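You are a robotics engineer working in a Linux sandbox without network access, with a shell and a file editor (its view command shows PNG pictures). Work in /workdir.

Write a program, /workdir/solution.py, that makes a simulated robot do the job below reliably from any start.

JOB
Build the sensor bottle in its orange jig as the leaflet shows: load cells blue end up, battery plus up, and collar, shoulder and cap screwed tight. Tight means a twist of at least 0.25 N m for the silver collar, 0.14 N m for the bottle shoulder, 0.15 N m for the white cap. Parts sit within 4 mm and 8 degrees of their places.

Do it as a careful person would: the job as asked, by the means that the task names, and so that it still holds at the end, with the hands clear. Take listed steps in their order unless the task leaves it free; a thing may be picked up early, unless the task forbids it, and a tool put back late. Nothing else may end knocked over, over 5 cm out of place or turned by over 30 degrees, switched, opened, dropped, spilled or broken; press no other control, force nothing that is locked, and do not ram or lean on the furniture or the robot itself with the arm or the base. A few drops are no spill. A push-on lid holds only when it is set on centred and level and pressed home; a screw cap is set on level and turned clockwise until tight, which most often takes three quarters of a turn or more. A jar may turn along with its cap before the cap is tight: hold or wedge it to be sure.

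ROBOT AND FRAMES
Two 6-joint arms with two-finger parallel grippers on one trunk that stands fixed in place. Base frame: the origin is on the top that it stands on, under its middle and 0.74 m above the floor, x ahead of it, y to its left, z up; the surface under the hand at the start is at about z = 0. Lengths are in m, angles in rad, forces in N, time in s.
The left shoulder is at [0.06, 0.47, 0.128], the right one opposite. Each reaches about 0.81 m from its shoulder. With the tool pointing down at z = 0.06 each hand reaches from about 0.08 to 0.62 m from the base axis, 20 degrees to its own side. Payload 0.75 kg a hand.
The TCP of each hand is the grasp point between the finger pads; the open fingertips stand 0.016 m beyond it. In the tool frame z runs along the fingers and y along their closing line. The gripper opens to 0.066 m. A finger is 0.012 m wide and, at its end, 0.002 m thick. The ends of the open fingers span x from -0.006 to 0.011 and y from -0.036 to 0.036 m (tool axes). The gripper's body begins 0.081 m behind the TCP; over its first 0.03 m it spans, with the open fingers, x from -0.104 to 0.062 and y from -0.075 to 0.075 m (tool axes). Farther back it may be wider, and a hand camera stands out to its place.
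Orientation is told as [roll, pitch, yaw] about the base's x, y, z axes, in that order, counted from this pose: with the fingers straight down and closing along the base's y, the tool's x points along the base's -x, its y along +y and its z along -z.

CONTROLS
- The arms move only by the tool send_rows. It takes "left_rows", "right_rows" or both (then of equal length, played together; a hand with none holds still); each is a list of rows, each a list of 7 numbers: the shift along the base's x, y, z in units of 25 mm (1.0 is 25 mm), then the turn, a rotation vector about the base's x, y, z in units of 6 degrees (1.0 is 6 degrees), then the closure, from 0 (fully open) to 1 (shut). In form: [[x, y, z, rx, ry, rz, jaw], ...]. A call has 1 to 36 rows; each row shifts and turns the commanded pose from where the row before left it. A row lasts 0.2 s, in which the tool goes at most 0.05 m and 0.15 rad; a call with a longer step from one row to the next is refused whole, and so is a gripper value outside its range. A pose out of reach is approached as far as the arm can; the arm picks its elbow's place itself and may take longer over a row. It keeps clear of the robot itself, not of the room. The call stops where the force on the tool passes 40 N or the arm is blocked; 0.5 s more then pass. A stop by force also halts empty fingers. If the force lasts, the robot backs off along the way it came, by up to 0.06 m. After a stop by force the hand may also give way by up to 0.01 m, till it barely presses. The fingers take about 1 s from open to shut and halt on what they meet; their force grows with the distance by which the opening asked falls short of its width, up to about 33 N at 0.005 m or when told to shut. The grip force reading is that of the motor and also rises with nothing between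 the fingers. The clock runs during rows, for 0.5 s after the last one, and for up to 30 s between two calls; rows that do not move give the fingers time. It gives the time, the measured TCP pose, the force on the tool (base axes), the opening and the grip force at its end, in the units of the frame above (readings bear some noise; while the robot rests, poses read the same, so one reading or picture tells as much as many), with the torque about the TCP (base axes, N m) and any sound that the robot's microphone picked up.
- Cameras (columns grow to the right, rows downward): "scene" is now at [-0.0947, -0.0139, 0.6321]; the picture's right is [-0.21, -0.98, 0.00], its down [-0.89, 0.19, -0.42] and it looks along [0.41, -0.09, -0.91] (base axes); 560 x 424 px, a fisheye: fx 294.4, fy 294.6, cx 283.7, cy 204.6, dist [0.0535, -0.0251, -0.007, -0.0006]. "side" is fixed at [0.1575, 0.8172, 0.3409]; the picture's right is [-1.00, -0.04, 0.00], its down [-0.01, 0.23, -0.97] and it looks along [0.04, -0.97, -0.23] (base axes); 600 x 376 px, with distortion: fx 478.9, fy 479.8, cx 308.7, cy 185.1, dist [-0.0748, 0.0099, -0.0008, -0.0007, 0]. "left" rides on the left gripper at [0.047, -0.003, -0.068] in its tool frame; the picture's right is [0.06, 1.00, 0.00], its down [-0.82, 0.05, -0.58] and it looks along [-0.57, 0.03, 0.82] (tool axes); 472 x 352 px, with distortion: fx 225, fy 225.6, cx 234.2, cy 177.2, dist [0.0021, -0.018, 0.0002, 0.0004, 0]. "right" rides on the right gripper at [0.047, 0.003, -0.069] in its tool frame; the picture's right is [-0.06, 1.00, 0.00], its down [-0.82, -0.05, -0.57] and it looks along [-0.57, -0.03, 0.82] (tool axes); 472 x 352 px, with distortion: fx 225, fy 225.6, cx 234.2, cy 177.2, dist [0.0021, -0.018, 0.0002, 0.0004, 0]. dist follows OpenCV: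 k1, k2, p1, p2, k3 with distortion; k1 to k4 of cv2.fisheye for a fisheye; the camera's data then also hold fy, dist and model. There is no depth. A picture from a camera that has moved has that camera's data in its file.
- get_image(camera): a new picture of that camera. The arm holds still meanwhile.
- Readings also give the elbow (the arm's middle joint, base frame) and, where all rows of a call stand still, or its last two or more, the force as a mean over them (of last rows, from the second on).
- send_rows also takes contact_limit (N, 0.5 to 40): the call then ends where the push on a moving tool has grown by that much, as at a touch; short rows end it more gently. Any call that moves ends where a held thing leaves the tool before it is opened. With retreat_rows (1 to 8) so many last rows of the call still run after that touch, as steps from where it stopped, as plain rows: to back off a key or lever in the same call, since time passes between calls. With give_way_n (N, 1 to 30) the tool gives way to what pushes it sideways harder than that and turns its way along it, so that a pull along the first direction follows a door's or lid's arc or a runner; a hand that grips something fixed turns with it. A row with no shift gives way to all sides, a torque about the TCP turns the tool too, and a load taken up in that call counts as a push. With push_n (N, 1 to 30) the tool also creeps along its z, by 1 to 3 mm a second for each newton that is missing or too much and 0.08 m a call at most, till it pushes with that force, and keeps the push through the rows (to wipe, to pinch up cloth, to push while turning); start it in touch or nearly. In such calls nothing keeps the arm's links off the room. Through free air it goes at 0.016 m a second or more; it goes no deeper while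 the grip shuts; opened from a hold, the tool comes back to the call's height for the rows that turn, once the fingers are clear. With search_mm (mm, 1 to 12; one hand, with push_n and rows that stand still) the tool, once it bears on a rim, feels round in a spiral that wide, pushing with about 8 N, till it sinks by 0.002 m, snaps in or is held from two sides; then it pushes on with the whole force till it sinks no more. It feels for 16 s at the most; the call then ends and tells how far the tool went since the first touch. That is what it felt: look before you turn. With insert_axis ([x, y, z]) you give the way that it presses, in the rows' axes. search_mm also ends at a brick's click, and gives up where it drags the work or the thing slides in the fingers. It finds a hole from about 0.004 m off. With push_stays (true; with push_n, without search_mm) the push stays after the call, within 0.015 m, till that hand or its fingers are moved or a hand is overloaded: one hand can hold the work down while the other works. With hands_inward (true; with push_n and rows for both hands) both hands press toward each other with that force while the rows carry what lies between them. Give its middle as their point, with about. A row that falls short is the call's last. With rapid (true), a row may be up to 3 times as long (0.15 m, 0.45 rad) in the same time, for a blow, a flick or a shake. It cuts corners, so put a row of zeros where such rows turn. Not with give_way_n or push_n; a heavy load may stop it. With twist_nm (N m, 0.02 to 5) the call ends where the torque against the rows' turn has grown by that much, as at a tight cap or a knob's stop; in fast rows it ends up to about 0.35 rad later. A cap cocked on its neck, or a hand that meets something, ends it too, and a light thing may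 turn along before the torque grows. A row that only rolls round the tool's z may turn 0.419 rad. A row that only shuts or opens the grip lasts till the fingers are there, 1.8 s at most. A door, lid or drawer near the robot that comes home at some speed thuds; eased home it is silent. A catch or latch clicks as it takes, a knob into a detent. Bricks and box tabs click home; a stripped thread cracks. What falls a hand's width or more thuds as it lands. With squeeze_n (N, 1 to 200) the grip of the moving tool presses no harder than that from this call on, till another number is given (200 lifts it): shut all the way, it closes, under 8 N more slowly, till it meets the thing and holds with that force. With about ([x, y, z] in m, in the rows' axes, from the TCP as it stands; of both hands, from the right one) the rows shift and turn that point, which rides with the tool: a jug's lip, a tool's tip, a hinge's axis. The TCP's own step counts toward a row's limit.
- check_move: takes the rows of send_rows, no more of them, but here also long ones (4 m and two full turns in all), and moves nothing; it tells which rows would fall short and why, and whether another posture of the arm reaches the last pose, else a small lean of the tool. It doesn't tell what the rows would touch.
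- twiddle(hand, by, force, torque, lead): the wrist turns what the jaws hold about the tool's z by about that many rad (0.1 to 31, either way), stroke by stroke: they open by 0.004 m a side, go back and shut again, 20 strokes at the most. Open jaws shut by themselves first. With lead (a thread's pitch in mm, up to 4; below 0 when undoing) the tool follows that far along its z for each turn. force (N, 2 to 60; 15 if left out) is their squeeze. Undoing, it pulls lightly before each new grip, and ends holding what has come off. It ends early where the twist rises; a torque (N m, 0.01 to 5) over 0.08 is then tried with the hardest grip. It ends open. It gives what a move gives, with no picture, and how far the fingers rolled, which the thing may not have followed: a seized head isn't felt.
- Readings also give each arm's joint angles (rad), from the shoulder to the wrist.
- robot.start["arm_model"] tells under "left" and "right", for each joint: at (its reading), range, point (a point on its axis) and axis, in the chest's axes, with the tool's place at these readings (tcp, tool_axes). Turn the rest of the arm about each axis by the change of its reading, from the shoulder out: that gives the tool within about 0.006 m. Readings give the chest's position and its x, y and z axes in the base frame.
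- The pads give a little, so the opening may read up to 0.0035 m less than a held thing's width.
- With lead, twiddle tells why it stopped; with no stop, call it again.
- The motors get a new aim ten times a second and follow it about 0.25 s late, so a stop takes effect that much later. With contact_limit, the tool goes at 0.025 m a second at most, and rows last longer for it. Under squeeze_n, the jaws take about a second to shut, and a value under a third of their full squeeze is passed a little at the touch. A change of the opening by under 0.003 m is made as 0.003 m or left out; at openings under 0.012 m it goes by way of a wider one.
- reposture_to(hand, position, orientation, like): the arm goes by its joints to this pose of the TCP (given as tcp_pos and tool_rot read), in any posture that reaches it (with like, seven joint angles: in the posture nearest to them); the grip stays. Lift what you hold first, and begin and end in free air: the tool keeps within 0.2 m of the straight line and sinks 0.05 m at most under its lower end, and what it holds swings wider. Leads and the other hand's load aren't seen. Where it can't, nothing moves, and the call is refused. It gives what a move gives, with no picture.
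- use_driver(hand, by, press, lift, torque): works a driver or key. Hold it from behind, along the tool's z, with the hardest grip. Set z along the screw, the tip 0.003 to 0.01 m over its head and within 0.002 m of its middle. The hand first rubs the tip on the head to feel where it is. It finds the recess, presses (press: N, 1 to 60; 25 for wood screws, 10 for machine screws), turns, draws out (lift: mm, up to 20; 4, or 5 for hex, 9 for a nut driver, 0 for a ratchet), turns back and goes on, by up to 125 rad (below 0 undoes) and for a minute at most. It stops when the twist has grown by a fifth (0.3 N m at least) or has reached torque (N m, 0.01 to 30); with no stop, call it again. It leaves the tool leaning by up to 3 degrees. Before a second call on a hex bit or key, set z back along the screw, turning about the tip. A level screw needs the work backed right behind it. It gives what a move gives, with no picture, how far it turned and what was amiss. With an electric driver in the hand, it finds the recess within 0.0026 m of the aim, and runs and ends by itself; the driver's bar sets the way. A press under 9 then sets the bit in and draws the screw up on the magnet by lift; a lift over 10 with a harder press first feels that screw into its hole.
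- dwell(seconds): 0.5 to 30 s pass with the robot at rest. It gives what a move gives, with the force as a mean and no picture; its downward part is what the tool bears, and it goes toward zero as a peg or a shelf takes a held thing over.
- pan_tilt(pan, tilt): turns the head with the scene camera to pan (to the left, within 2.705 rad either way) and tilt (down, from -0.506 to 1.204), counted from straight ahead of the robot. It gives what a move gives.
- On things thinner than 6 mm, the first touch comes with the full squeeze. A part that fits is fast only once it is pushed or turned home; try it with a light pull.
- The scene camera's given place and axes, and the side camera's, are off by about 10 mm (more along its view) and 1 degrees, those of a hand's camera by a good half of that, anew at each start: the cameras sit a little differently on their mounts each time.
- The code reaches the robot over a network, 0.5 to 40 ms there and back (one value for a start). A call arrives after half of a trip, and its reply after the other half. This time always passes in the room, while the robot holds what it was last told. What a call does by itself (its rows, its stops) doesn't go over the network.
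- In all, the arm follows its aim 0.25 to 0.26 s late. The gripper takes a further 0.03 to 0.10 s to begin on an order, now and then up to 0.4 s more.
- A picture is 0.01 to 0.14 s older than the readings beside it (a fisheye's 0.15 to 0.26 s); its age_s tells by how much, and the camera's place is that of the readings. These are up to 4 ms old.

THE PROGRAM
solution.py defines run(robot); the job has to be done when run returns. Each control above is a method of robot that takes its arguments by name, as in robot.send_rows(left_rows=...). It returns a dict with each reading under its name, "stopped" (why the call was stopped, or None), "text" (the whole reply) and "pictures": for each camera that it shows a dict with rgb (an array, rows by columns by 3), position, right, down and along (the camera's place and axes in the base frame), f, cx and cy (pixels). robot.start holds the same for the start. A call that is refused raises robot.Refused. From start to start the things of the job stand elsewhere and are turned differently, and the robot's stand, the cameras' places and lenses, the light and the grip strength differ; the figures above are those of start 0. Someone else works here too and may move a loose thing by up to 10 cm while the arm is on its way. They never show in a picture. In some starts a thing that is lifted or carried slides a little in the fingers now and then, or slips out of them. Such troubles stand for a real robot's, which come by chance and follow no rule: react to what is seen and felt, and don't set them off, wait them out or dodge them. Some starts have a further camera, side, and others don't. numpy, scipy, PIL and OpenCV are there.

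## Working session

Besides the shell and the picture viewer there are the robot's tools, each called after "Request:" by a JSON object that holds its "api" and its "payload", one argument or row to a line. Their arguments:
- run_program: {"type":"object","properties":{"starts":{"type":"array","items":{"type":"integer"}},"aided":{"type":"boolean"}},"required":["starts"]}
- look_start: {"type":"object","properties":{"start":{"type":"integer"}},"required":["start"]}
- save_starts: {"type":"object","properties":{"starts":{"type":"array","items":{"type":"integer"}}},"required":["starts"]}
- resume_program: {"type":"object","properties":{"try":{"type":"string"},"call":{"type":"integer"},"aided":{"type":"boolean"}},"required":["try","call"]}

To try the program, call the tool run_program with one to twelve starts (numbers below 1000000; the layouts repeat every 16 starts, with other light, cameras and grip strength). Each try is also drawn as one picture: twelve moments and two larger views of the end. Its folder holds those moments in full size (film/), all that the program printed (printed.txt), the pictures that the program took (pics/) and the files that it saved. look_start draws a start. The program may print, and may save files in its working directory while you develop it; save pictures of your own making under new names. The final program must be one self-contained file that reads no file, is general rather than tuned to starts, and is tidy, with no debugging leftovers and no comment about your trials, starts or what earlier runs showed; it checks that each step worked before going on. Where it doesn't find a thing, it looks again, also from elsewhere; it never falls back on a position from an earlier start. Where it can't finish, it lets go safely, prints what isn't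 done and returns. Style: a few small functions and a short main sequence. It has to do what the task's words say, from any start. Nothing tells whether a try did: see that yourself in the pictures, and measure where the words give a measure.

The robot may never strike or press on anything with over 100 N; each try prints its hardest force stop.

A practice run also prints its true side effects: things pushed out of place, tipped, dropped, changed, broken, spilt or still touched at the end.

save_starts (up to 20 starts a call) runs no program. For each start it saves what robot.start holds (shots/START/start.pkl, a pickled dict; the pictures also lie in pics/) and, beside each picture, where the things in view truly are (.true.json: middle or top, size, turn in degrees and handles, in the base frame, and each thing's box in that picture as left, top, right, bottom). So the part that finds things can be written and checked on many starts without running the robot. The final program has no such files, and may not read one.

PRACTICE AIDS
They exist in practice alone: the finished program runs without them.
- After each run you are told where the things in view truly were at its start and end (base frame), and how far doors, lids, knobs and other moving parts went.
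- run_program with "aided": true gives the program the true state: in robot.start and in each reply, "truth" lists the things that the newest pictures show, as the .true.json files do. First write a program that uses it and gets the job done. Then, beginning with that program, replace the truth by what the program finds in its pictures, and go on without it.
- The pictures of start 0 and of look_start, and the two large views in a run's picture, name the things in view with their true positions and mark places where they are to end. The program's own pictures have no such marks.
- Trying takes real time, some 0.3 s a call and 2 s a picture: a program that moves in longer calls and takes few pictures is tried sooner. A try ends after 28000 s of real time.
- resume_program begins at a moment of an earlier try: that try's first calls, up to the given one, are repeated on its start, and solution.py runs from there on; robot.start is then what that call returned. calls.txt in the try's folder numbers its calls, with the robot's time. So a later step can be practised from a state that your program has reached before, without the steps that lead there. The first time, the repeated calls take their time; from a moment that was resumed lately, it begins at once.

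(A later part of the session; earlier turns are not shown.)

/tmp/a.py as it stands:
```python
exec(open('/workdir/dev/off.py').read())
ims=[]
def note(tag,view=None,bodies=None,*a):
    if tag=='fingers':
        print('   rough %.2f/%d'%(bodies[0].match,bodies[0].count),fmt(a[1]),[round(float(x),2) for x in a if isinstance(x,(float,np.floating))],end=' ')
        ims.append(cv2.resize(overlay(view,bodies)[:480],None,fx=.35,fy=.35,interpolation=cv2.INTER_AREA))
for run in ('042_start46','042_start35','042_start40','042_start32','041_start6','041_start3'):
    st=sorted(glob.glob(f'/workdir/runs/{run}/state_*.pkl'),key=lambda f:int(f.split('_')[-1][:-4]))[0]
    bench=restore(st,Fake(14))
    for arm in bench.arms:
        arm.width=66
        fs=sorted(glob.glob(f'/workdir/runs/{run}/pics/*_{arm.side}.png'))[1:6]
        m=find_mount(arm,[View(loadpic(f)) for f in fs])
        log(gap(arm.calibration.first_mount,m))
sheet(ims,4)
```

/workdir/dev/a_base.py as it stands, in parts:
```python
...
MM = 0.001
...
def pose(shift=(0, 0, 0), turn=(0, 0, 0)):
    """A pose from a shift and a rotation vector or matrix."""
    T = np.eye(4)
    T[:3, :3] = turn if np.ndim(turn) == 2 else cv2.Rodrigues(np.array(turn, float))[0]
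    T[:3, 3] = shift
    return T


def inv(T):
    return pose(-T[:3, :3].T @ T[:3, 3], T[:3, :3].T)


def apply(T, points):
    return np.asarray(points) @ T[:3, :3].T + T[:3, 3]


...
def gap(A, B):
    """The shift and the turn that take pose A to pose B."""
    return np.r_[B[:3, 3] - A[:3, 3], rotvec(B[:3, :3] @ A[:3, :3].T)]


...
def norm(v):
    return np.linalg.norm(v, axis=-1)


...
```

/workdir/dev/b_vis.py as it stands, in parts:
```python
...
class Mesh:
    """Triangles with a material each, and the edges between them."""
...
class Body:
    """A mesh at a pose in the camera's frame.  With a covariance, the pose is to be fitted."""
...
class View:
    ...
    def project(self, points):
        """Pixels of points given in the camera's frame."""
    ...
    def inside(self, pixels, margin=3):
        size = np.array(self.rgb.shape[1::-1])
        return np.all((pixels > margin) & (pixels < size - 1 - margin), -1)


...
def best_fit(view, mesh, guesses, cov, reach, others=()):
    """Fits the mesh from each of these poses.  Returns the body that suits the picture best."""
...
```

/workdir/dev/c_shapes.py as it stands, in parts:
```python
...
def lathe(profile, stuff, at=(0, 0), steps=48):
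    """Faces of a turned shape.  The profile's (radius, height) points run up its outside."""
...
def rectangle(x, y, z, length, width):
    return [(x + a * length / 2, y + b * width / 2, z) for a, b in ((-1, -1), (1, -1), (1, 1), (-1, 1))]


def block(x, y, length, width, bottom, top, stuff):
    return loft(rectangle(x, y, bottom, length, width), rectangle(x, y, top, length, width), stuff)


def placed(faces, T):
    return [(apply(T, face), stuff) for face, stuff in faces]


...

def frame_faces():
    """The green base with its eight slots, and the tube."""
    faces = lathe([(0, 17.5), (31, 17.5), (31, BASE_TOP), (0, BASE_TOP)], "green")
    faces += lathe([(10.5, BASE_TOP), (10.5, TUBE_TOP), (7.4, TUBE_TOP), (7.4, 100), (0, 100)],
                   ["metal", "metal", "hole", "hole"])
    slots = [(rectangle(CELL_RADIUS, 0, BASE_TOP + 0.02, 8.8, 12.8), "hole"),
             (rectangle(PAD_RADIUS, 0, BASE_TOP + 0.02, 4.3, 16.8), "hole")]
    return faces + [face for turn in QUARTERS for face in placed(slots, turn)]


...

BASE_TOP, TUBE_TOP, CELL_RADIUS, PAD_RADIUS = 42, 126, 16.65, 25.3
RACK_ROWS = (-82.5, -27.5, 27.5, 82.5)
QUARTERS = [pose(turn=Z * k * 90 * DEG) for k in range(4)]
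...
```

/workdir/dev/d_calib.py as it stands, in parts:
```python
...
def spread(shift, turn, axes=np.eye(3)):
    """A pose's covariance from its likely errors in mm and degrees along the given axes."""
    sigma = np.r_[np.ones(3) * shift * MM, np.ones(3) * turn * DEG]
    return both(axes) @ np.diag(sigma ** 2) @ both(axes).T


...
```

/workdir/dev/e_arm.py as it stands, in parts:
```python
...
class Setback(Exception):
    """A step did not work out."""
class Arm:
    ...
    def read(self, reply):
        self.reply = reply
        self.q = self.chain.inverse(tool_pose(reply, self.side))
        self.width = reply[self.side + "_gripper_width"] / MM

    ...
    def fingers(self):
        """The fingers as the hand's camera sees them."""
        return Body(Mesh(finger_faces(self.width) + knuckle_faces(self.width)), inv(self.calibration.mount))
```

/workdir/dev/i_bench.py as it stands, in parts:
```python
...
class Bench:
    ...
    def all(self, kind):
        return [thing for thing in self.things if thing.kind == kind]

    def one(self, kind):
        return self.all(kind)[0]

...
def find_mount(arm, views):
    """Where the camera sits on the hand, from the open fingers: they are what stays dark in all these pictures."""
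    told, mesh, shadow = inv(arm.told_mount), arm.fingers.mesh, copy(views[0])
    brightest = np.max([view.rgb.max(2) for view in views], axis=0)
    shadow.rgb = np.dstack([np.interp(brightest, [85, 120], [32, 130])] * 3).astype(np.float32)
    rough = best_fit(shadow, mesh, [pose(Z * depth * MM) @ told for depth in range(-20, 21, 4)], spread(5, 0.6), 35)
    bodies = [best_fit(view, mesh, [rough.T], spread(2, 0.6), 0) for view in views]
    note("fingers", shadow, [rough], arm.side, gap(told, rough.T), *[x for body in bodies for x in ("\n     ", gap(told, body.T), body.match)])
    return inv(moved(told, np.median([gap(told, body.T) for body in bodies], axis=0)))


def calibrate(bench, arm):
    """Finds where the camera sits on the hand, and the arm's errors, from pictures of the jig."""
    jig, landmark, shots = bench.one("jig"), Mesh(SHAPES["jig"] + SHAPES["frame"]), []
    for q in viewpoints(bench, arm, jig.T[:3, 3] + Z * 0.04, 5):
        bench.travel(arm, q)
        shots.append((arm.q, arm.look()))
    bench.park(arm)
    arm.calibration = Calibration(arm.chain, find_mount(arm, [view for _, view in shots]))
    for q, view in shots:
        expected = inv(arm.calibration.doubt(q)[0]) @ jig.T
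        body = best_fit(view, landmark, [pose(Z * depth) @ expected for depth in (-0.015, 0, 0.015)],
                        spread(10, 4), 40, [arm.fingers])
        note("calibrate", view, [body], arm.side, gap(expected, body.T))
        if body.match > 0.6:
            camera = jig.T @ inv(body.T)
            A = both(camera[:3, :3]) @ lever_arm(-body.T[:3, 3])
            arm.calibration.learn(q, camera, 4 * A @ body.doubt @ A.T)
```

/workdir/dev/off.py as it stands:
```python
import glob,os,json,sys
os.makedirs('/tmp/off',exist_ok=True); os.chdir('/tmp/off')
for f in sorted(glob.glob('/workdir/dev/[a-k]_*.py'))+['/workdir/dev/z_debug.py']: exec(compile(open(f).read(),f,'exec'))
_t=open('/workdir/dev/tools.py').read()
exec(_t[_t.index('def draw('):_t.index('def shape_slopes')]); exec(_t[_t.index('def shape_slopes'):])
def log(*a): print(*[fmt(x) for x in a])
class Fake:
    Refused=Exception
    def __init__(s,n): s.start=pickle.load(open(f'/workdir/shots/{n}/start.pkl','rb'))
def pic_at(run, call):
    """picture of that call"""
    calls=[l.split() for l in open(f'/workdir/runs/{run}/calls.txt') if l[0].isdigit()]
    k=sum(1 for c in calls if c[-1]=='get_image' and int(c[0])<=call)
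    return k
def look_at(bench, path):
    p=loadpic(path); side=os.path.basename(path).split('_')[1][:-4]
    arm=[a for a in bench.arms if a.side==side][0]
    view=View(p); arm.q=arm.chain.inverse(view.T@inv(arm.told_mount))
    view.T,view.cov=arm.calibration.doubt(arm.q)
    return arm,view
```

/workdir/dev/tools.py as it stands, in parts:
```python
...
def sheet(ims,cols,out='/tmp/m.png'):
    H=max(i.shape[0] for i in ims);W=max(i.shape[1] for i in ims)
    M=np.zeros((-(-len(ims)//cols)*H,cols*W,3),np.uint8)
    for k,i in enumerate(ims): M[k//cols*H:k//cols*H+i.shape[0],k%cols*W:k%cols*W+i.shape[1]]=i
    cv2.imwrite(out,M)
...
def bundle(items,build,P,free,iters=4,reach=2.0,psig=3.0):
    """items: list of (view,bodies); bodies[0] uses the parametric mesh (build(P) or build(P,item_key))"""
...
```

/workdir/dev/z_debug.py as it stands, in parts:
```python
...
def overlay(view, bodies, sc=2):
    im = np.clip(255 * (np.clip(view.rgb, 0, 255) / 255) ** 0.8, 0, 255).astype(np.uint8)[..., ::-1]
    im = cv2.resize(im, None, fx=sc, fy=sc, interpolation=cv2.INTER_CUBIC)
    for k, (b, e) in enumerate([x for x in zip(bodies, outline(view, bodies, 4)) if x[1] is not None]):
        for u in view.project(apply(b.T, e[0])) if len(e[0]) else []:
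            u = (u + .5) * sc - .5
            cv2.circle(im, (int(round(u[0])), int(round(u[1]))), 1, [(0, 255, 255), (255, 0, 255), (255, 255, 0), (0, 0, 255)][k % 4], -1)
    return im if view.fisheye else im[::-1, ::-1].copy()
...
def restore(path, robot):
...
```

View /tmp/m.png

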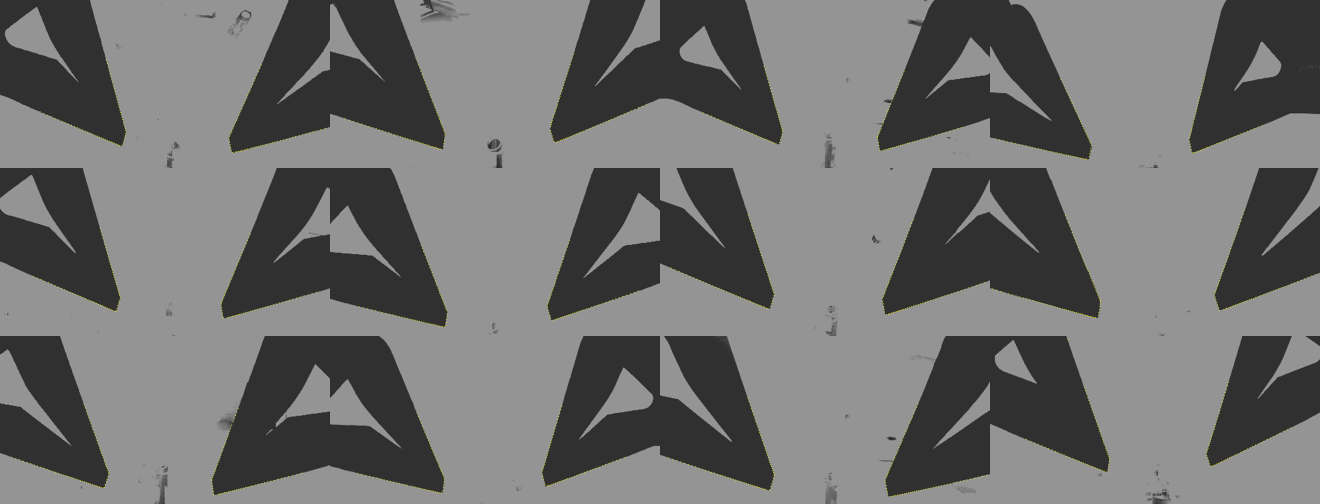

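```bash
cd /workdir && python - <<'E'
s=open('dev/i_bench.py').read()
old=s[s.index('    told, mesh, shadow ='):s.index('def calibrate')]
new='''    told, shadow = inv(arm.told_mount), copy(views[0])
    brightest = np.max([view.rgb.max(2) for view in views], axis=0)
    shadow.rgb = np.dstack([np.interp(brightest, [85, 120], [32, 130])] * 3).astype(np.float32)
    guesses = [pose(Z * depth * MM) @ told for depth in range(-20, 21, 4)]
    body = best_fit(shadow, arm.fingers.mesh, guesses, spread(5, 0.6), 50)
    note("fingers", shadow, [body], arm.side, gap(told, body.T))
    if body.match < 0.8:
        raise Setback(f"the {arm.side} camera does not show the fingers")
    return inv(body.T)


'''
open('dev/i_bench.py','w').write(s.replace(old,new))
E
python /tmp/a.py | cut -c1-140
cat > /tmp/b.py <<'E'
exec(open('/workdir/dev/off.py').read())
run='042_start32'
bench=restore(f'/workdir/runs/{run}/state_433.pkl',Fake(14))
fs=sorted(glob.glob(f'/workdir/runs/{run}/pics/*.png'))
fs=[f for f in fs if 'scene' not in f and 'side' not in f]
rack=bench.one('rack'); out=[]
for f in fs[2:75]:
    arm,view=look_at(bench,f)
    P=apply(inv(view.T)@rack.T,[[x*MM,y*MM,0.02] for x in (-30,30) for y in RACK_ROWS]); u=view.project(P)
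    ok=view.inside(u,25)&(u[:,1]<130)&(P[:,2]>0)
    for k in np.flatnonzero(ok): out.append((P[k,2],f,k,u[k]))
ims=[]
for kind in (0,1):
  for d,f,k,u in [o for o in sorted(out,key=lambda o:o[0]) if o[2]//4==kind and int(os.path.basename(o[1])[:3])>(150,370)[kind]][:4]:
    im=cv2.imread(f); x,y=np.round(u).astype(int); im=cv2.copyMakeBorder(im,50,50,50,50,0)[y:y+100,x:x+100][::-1,::-1]
    ims.append(cv2.resize(im,None,fx=3,fy=3,interpolation=cv2.INTER_CUBIC)); print(os.path.basename(f),k,round(d,3))
sheet(ims,4)
E
python /tmp/b.py
```

```text
   rough 1.00/216 [[-6.1  0.9  4.2] mm [ 0.2 -0.2  0.2] deg] [] [[0.1 0.1 0.2] mm [ 0.  -0.1  0. ] deg]
   rough 1.00/229 [[-0.9  3.5  2.1] mm [ 0.5  0.  -0.3] deg] [] [[0.1 0.1 0.4] mm [ 0.  -0.2  0. ] deg]
   rough 1.00/192 [[-2.8 -0.9 11.6] mm [-0.1 -0.3  0.4] deg] [] [[  3.5  -6.  -10.3] mm [-0.5  0.2 -2.1] deg]
   rough 0.99/195 [[ 9.7 -5.1  8.5] mm [ 0.6  0.4 -0.2] deg] [] [[0.2 0.4 0.3] mm [ 0.2 -0.2  0.1] deg]
   rough 1.00/212 [[-3.2  1.7  5.4] mm [-0.1 -0.3  0.6] deg] [] [[-0.  -0.1  0.4] mm [ 0.  -0.  -0.1] deg]
   rough 1.00/206 [[-2.5 -3.7  6. ] mm [-0.   0.7 -0. ] deg] [] [[0.  0.3 0.2] mm [ 0.1 -0.   0.1] deg]
   rough 1.00/239 [[-0.3  5.1 -0.7] mm [ 0.2 -0.4 -0.3] deg] [] [[-0.  -0.1  0.2] mm [-0.  0. -0.] deg]
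   rough 1.00/253 [[-1.   4.5 -6.2] mm [-0.6  0.7 -0.3] deg] [] [[-0.2  0.5  0.3] mm [0.2 0.1 0.2] deg]
   rough 1.00/216 [[ 5.3 -2.7  3.4] mm [ 0.4 -0.7  0.2] deg] [] [[ 0.  -0.5  0.2] mm [-0.2 -0.1 -0.2] deg]
   rough 1.00/198 [[ 2.2 -2.7  9.1] mm [-0.2 -0.  -0.5] deg] [] [[-0.   0.1  0.3] mm [-0.  -0.1  0.1] deg]
   rough 1.00/241 [[-2.4 -2.7 -3.5] mm [ 0.3 -0.3 -0.4] deg] [] [[ 0.  -0.1  0.3] mm [ 0. -0. -0.] deg]
   rough 1.00/207 [[-2.8  9.9  9.3] mm [-0.7  0.2 -0.1] deg] [] [[-0.2  0.3  0.2] mm [0.1 0.1 0.1] deg]
175_left.png 0 0.12
175_left.png 1 0.122
175_left.png 2 0.123
175_left.png 3 0.125
```

View /tmp/m.png

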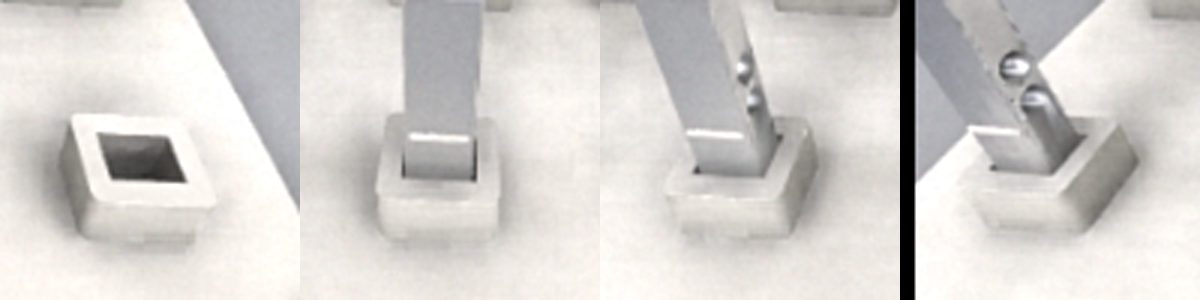

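```bash
cd /workdir && python - <<'E'
s=open('dev/c_shapes.py').read()
old=s[s.index('def frame_faces'):s.index('BASE_TOP, TUBE_TOP,')]
new='''def slot_faces(cell, pad, top):
    """The openings for a cell and a pad at these points."""
    return [(rectangle(*cell, top + 0.02, 8.8, 12.8), "hole"), (rectangle(*pad, top + 0.02, 4.3, 16.8), "hole")]


def frame_faces():
    """The green base with its eight slots, and the tube."""
    faces = lathe([(0, 17.5), (31, 17.5), (31, BASE_TOP), (0, BASE_TOP)], "green")
    faces += lathe([(10.5, BASE_TOP), (10.5, TUBE_TOP), (7.4, TUBE_TOP), (7.4, 100), (0, 100)],
                   ["metal", "metal", "hole", "hole"])
    slots = slot_faces((CELL_RADIUS, 0), (PAD_RADIUS, 0), BASE_TOP)
    return faces + [face for turn in QUARTERS for face in placed(slots, turn)]


def rack_faces():
    faces = block(0, 0, 116, 230, 0, 5, "white")
    for y in RACK_ROWS:
        faces += block(-30, y, 16.4, 20.2, 5, 20, "white") + block(30, y, 15, 30, 5, 20, "white")
        faces += slot_faces((-30, y), (30, y), 20)
    return faces


'''
open('dev/c_shapes.py','w').write(s.replace(old,new))
E
cat > /tmp/b.py <<'E'
exec(open('/workdir/dev/off.py').read())
ims=[]
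for run in ('042_start32','042_start40','041_start6'):
    sts=sorted(glob.glob(f'/workdir/runs/{run}/state_*.pkl'),key=lambda f:int(f.split('_')[-1][:-4]))
    bench=restore(sts[9],Fake(14)); rack=bench.one('rack'); out=[]
    lim=[int(s.split('_')[-1][:-4]) for s in sts]
    calls=[l.split() for l in open(f'/workdir/runs/{run}/calls.txt') if l[0].isdigit()]
    cs=[int(c[0]) for c in calls if c[-1]=='get_image']
    fs=[f for f in sorted(glob.glob(f'/workdir/runs/{run}/pics/*.png'),key=lambda f:int(os.path.basename(f).split('_')[0])) if not os.path.basename(f).startswith('000')]
    assert len(fs)==len(cs),(len(fs),len(cs))
    for f,c in zip(fs,cs):
        if 'scene' in f or not lim[7]<c<lim[10]: continue
        arm,view=look_at(bench,f)
        P=apply(inv(view.T)@rack.T,[[30*MM,y*MM,0.02] for y in RACK_ROWS]); u=view.project(P)
        ok=view.inside(u,15)&(u[:,1]<170)&(P[:,2]>0)
        if ok.sum()>=2: out.append((P[ok,2].min(),f,u[ok].mean(0)))
    for d,f,u in sorted(out,key=lambda o:o[0])[:2]:
        arm,view=look_at(bench,f)
        b=best_fit(view,rack.mesh,[inv(view.T)@rack.T],spread(2,.5),8,[arm.fingers])
        log(f[-22:],d,gap(rack.T,view.T@b.T),b.match,b.count)
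        ims.append(overlay(view,[b,arm.fingers])[400:,140:800])
sheet(ims,2)
E
python /tmp/b.py
```

```text
rt32/pics/480_left.png 0.16 [[-0.8  2.4  0.7] mm [-0.3  0.6 -0.4] deg] 0.76 366
rt32/pics/477_left.png 0.20 [[-1.1  2.7  0.2] mm [-0.2  0.3 -0.4] deg] 0.88 381
rt40/pics/526_left.png 0.15 [[1.9 1.6 1.2] mm [-0.   0.4 -0.4] deg] 0.72 345
t40/pics/477_right.png 0.16 [[-2.4 -0.9  0.5] mm [ 0.3  0.2 -0.2] deg] 0.71 395
art6/pics/562_left.png 0.16 [[-1.9  3.5  0.7] mm [-0.1  0.4 -0.2] deg] 0.83 350
rt6/pics/492_right.png 0.16 [[-0.3  1.3 -0.7] mm [ 0.1  0.5 -0.3] deg] 0.68 310
```

View /tmp/m.png

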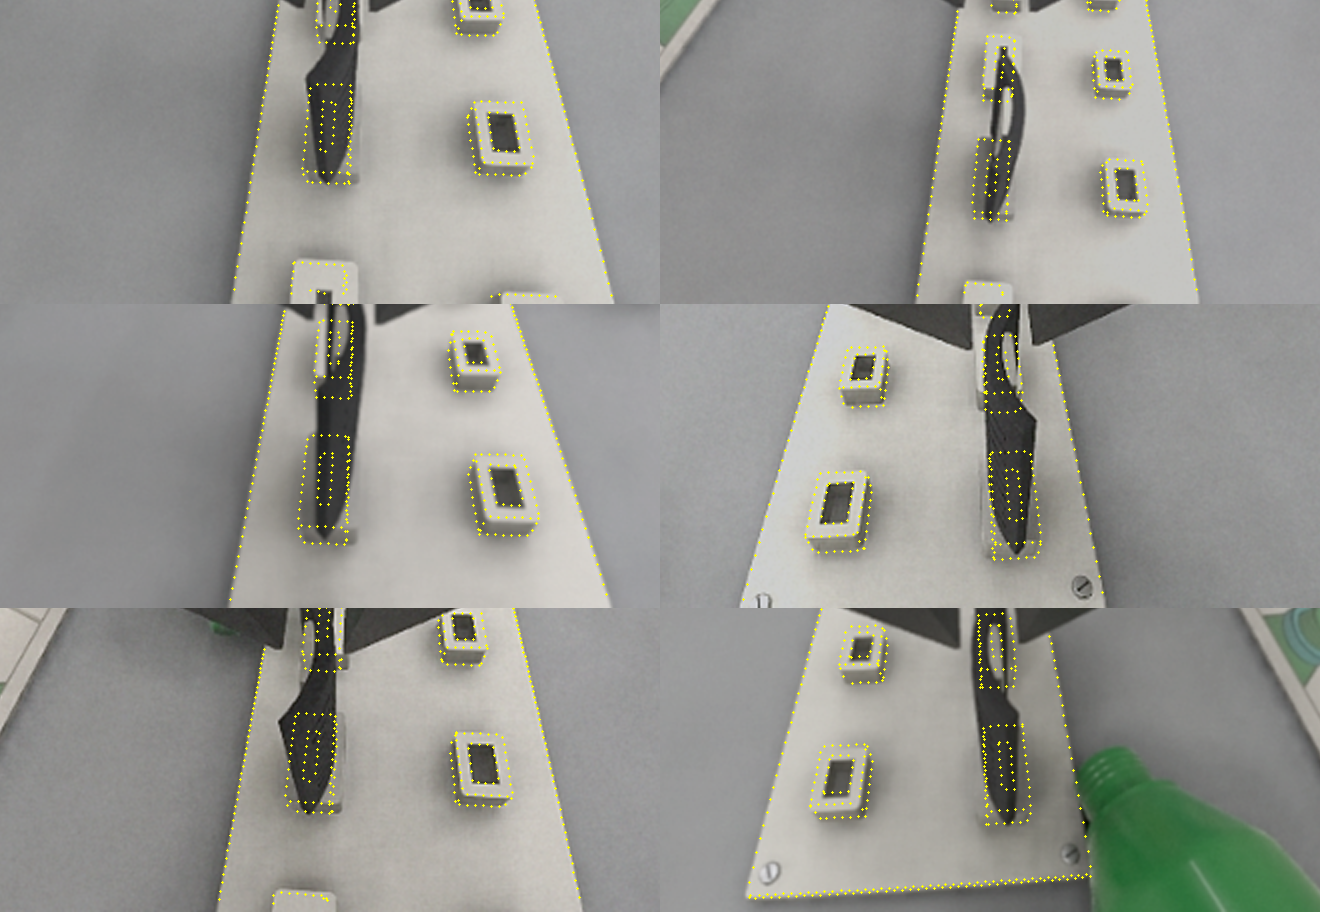

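```bash
cd /workdir && cat >> dev/off.py <<'E'
def pics_of(run):
    calls=[l.split() for l in open(f'/workdir/runs/{run}/calls.txt') if l[0].isdigit()]
    cs=[int(c[0]) for c in calls if c[-1]=='get_image']
    fs=[f for f in sorted(glob.glob(f'/workdir/runs/{run}/pics/*.png'),key=lambda f:int(os.path.basename(f).split('_')[0])) if not os.path.basename(f).startswith('000')]
    return dict(zip(cs,fs))
def states_of(run):
    return sorted(glob.glob(f'/workdir/runs/{run}/state_*.pkl'),key=lambda f:int(f.split('_')[-1][:-4]))
E
cat > /tmp/b.py <<'E'
exec(open('/workdir/dev/off.py').read())
ims=[];out=[]
for run in ('042_start32','042_start40','041_start6','042_start46'):
    sts=states_of(run); lim=[int(s.split('_')[-1][:-4]) for s in sts]+[9999]
    for c,f in pics_of(run).items():
        if 'scene' in f or c<lim[6]: continue
        k=max(i for i,l in enumerate(lim) if l<c)
        if k>11: continue
        bench=restore(sts[k],Fake(14)); rack=bench.one('rack')
        arm,view=look_at(bench,f)
        for y in RACK_ROWS:
            W=apply(rack.T,[30*MM,y*MM,0.02])
            if any(norm((p.T[:3,3]-W)[:2])<0.01 for p in bench.all('pad')): continue
            P=apply(inv(view.T),W); u=view.project(P)
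            if view.inside(u,25) and u[1]<125 and P[2]>0: out.append((P[2],f,u,sts[k]))
for d,f,u,st in sorted(out,key=lambda o:o[0])[:6]:
    bench=restore(st,Fake(14)); rack=bench.one('rack'); arm,view=look_at(bench,f); arm.width=13
    others=[Body(t.mesh,inv(view.T)@t.T) for t in bench.all('pad')]
    b=best_fit(view,rack.mesh,[inv(view.T)@rack.T],spread(2,.5),8,[arm.fingers,*others])
    log(f[-22:],d,gap(rack.T,view.T@b.T),b.match,b.count)
    im=overlay(view,[b,arm.fingers],4)[::-1,::-1]; x,y=np.round(u*4).astype(int)
    ims.append(cv2.copyMakeBorder(im,170,170,170,170,0)[y:y+340,x:x+340][::-1,::-1].copy())
sheet(ims,3)
E
python /tmp/b.py
```

```text
rt32/pics/380_left.png 0.16 [[-0.8  3.4 -2.5] mm [-0.3  1.1 -0.3] deg] 0.85 400
t40/pics/477_right.png 0.20 [[-2.4 -1.   0.3] mm [ 0.1  0.3 -0.2] deg] 0.93 348
rt32/pics/365_left.png 0.24 [[-0.9  2.3  0.1] mm [-0.2  0.4 -0.5] deg] 0.98 356
rt40/pics/524_left.png 0.24 [[2.1 1.1 0.8] mm [-0.3  0.2 -0.2] deg] 0.90 371
rt32/pics/477_left.png 0.24 [[-1.1  2.7  0.2] mm [-0.2  0.5 -0.5] deg] 0.94 354
t40/pics/473_right.png 0.24 [[-2.3 -0.9 -1. ] mm [ 0.2  0.2 -0.2] deg] 0.98 366
```

View /tmp/m.png

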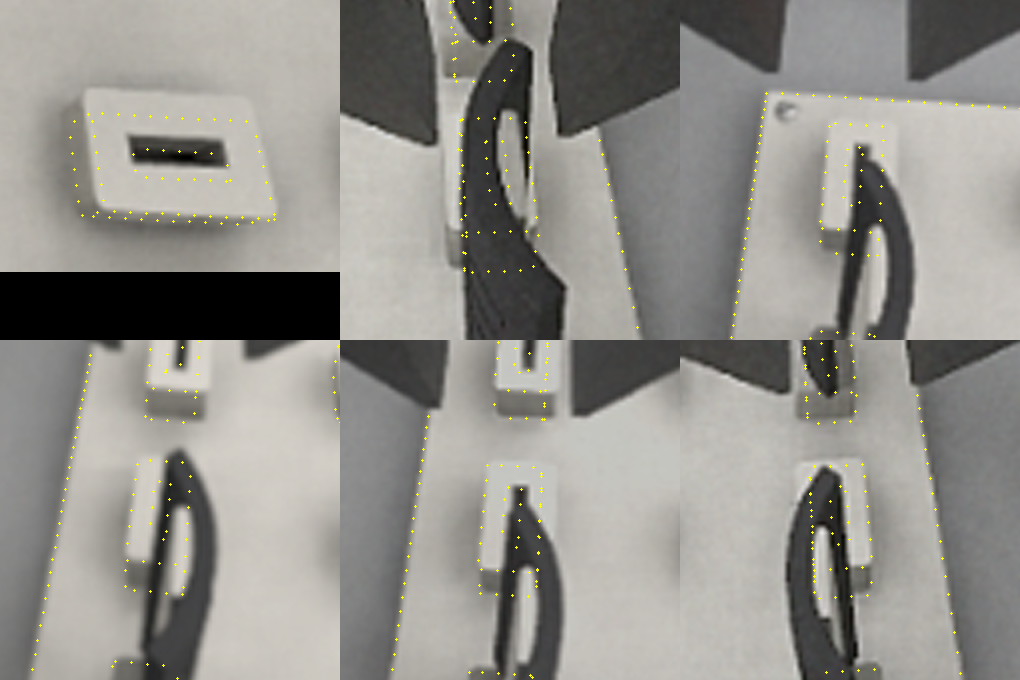

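```bash
cd /workdir && sed -n '/^def bundle/,/^def plot/p' dev/tools.py | tail -17; cat > /tmp/b.py <<'E'
exec(open('/workdir/dev/off.py').read())
def build(P):
    faces = block(0, 0, P['L'], P['W'], 0, 5, "white")
    for y in RACK_ROWS:
        faces += block(P['xc'], y, P['cw'], P['cl'], 5, P['top'], "white") + block(P['xp'], y, P['pw'], P['pl'], 5, P['top'], "white")
        faces += slot_faces((P['xc'], y), (P['xp'], y), P['top'])
    return faces
P=dict(L=116,W=230,xc=-30,xp=28,cw=16.4,cl=20.2,pw=18.3,pl=30.8,top=20)
items=[]
for run in ('042_start32','042_start40','041_start6','042_start46'):
    sts=states_of(run); lim=[int(s.split('_')[-1][:-4]) for s in sts]+[9999]
    for c,f in pics_of(run).items():
        if 'scene' in f or c<lim[6]: continue
        k=max(i for i,l in enumerate(lim) if l<c)
        if k>10: continue
        bench=restore(sts[k],Fake(14)); rack=bench.one('rack')
        arm,view=look_at(bench,f); arm.width=13
        others=[Body(t.mesh,inv(view.T)@t.T) for t in bench.things if t.kind in('pad','frame','cell')]
        if (inv(view.T)@rack.T)[2,3]<0.08: continue
        b=best_fit(view,Mesh(build(P)),[inv(view.T)@rack.T],spread(3,.7),8,[arm.fingers,*others])
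        if b.match>0.8 and b.count>250: items.append((view,[b,arm.fingers,*others]))
print(len(items))
print(bundle(items,build,P,list(P),iters=3))
print({k:round(v,2) for k,v in P.items()})
E
python /tmp/b.py | tail -5 | cut -c1-300
```

```text
            e=outline(view,bodies)[0]
            if len(e[0])<12: continue
            for w in (reach+1,reach,reach): refine(view,b,e,w)
            seen,px,n=edge_normals(view,b.T,e[0],e[1])
            f,w=nearest_edges(view,px,n,e[2],reach)
            w=w*np.clip(1-(f/reach)**2,0,1)**2
            Jp=pose_slopes(view,b.T,seen,px,n); Js=shape_slopes(view,b,e,ms,0.05)
            S=np.linalg.inv(b.cov)
            A=np.linalg.inv(Jp.T*w@Jp+S); B=Js.T*w@Jp
            H+=Js.T*w@Js-B@A@B.T; g+=Js.T@(w*f)-B@A@(Jp.T@(w*f)+S@gap(b.T,b.prior))
            res.append(np.sqrt(np.sum(w*f*f)/w.sum()))
        d=np.linalg.solve(H,g); sd=np.sqrt(np.diag(np.linalg.inv(H)))
        for k,x in zip(free,d): P[k]+=x
        print('rms %.3f'%np.mean(res),' '.join('%s=%.2f'%(k,P[k]) for k in free),flush=True)
    print('sd',' '.join('%s=%.2f'%(k,s) for k,s in zip(free,sd)))
    return P
def plot(series,W=520,H=260,title=''):
rms 0.361 L=115.45 W=229.02 xc=-29.73 xp=28.32 cw=16.74 cl=20.72 pw=18.54 pl=30.91 top=17.73
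rms 0.324 L=115.40 W=228.80 xc=-29.80 xp=28.29 cw=16.80 cl=20.85 pw=18.58 pl=30.92 top=17.46
sd L=0.10 W=0.13 xc=0.05 xp=0.05 cw=0.07 cl=0.07 pw=0.07 pl=0.09 top=0.09
{'L': np.float64(115.40375650527743), 'W': np.float64(228.80488248593076), 'xc': np.float64(-29.80461945583727), 'xp': np.float64(28.291603944938544), 'cw': np.float64(16.803365038223845), 'cl': np.float64(20.8532851734544), 'pw': np.float64(18.583413842845644), 'pl': np.float64(30.922617236289778),
{'L': np.float64(115.4), 'W': np.float64(228.8), 'xc': np.float64(-29.8), 'xp': np.float64(28.29), 'cw': np.float64(16.8), 'cl': np.float64(20.85), 'pw': np.float64(18.58), 'pl': np.float64(30.92), 'top': np.float64(17.46)}
```

```bash
cd /workdir && python - <<'E'
import re,glob
for run in ['042_start32','042_start40','041_start6','042_start46','042_start35','041_start3']:
    first=False; out=[]
    for l in open(f'runs/{run}/log.txt'):
        if ' gripped' in l: first=True
        if ' plan ' in l: plan=' '.join(l.split()[2:7])
        if ' line_up' in l and first:
            first=False
            m=re.findall(r'(\w+) \[\[(.*?)\] mm \[(.*?)\] deg\]',l)[-1]
            s=[float(x) for x in m[1].split()]; t=[float(x) for x in m[2].split()]
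            p=plan.split()
            out.append('%s:%s%s %.0f/%.0f'%(m[0][:4],p[2][0],p[4],sum(x*x for x in s)**.5,sum(x*x for x in t[:2])**.5))
    print(run,' '.join(out))
E
```

```text
042_start32 weig:rt10 4/2 cell:rt40 4/2 cell:lt22 0/1 cell:lt-4 1/1 cell:lt-4 2/1 pad:lt30 4/2 pad:lt5 1/0 pad:lt5 0/0 pad:lt5 2/1 coll:lt15 1/1 coll:rt0 1/0 batt:rt0 1/1 shou:rt-109 4/1 shou:lt74 4/2 coll:rt0 0/0 ring:rt0 0/2 cap:rt0 1/4
042_start40 weig:rt10 1/0 cell:lt22 1/1 cell:rt22 0/1 cell:lt22 2/2 cell:lt22 1/1 cell:rt-12 1/0 pad:lt30 1/1 pad:rt30 3/1 pad:rt15 1/0 pad:lt15 2/0 coll:rt0 1/1 coll:rt0 1/1 batt:rt0 2/3 shou:rt-109 2/1 shou:lt74 3/2 coll:rt0 0/0 ring:rt0 1/0 cap:rt0 1/4
041_start6 weig:rt10 1/1 cell:lt-12 2/2 cell:rt22 0/0 cell:lt22 0/0 cell:rt-4 4/4 cell:lt-12 1/0 pad:lt15 2/1 pad:lt-5 1/0 pad:rt10 1/0 pad:lt5 1/0 coll:rt0 0/2 coll:rt0 0/0 batt:rt0 1/1 shou:lt74 1/2 coll:rt0 0/0 ring:rt0 0/0 cap:rt15 1/3
042_start46 weig:rt10 2/1 cell:lt-4 2/1 cell:lt22 2/1 cell:lt22 1/1 cell:lt-12 1/1 pad:lt5 1/0 pad:lt5 2/0 pad:lt5 1/0
042_start35 weig:rt10 1/0 cell:lt22 6/6 cell:rt-12 2/1 cell:rt22 2/1 cell:lt22 4/3 cell:rt-4 2/1 pad:lt40 6/4
041_start3 weig:rt10 0/0 cell:lt22 1/1 cell:rt-12 1/1 cell:rt22 1/1 cell:lt22 2/1 cell:rt-4 2/1
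```

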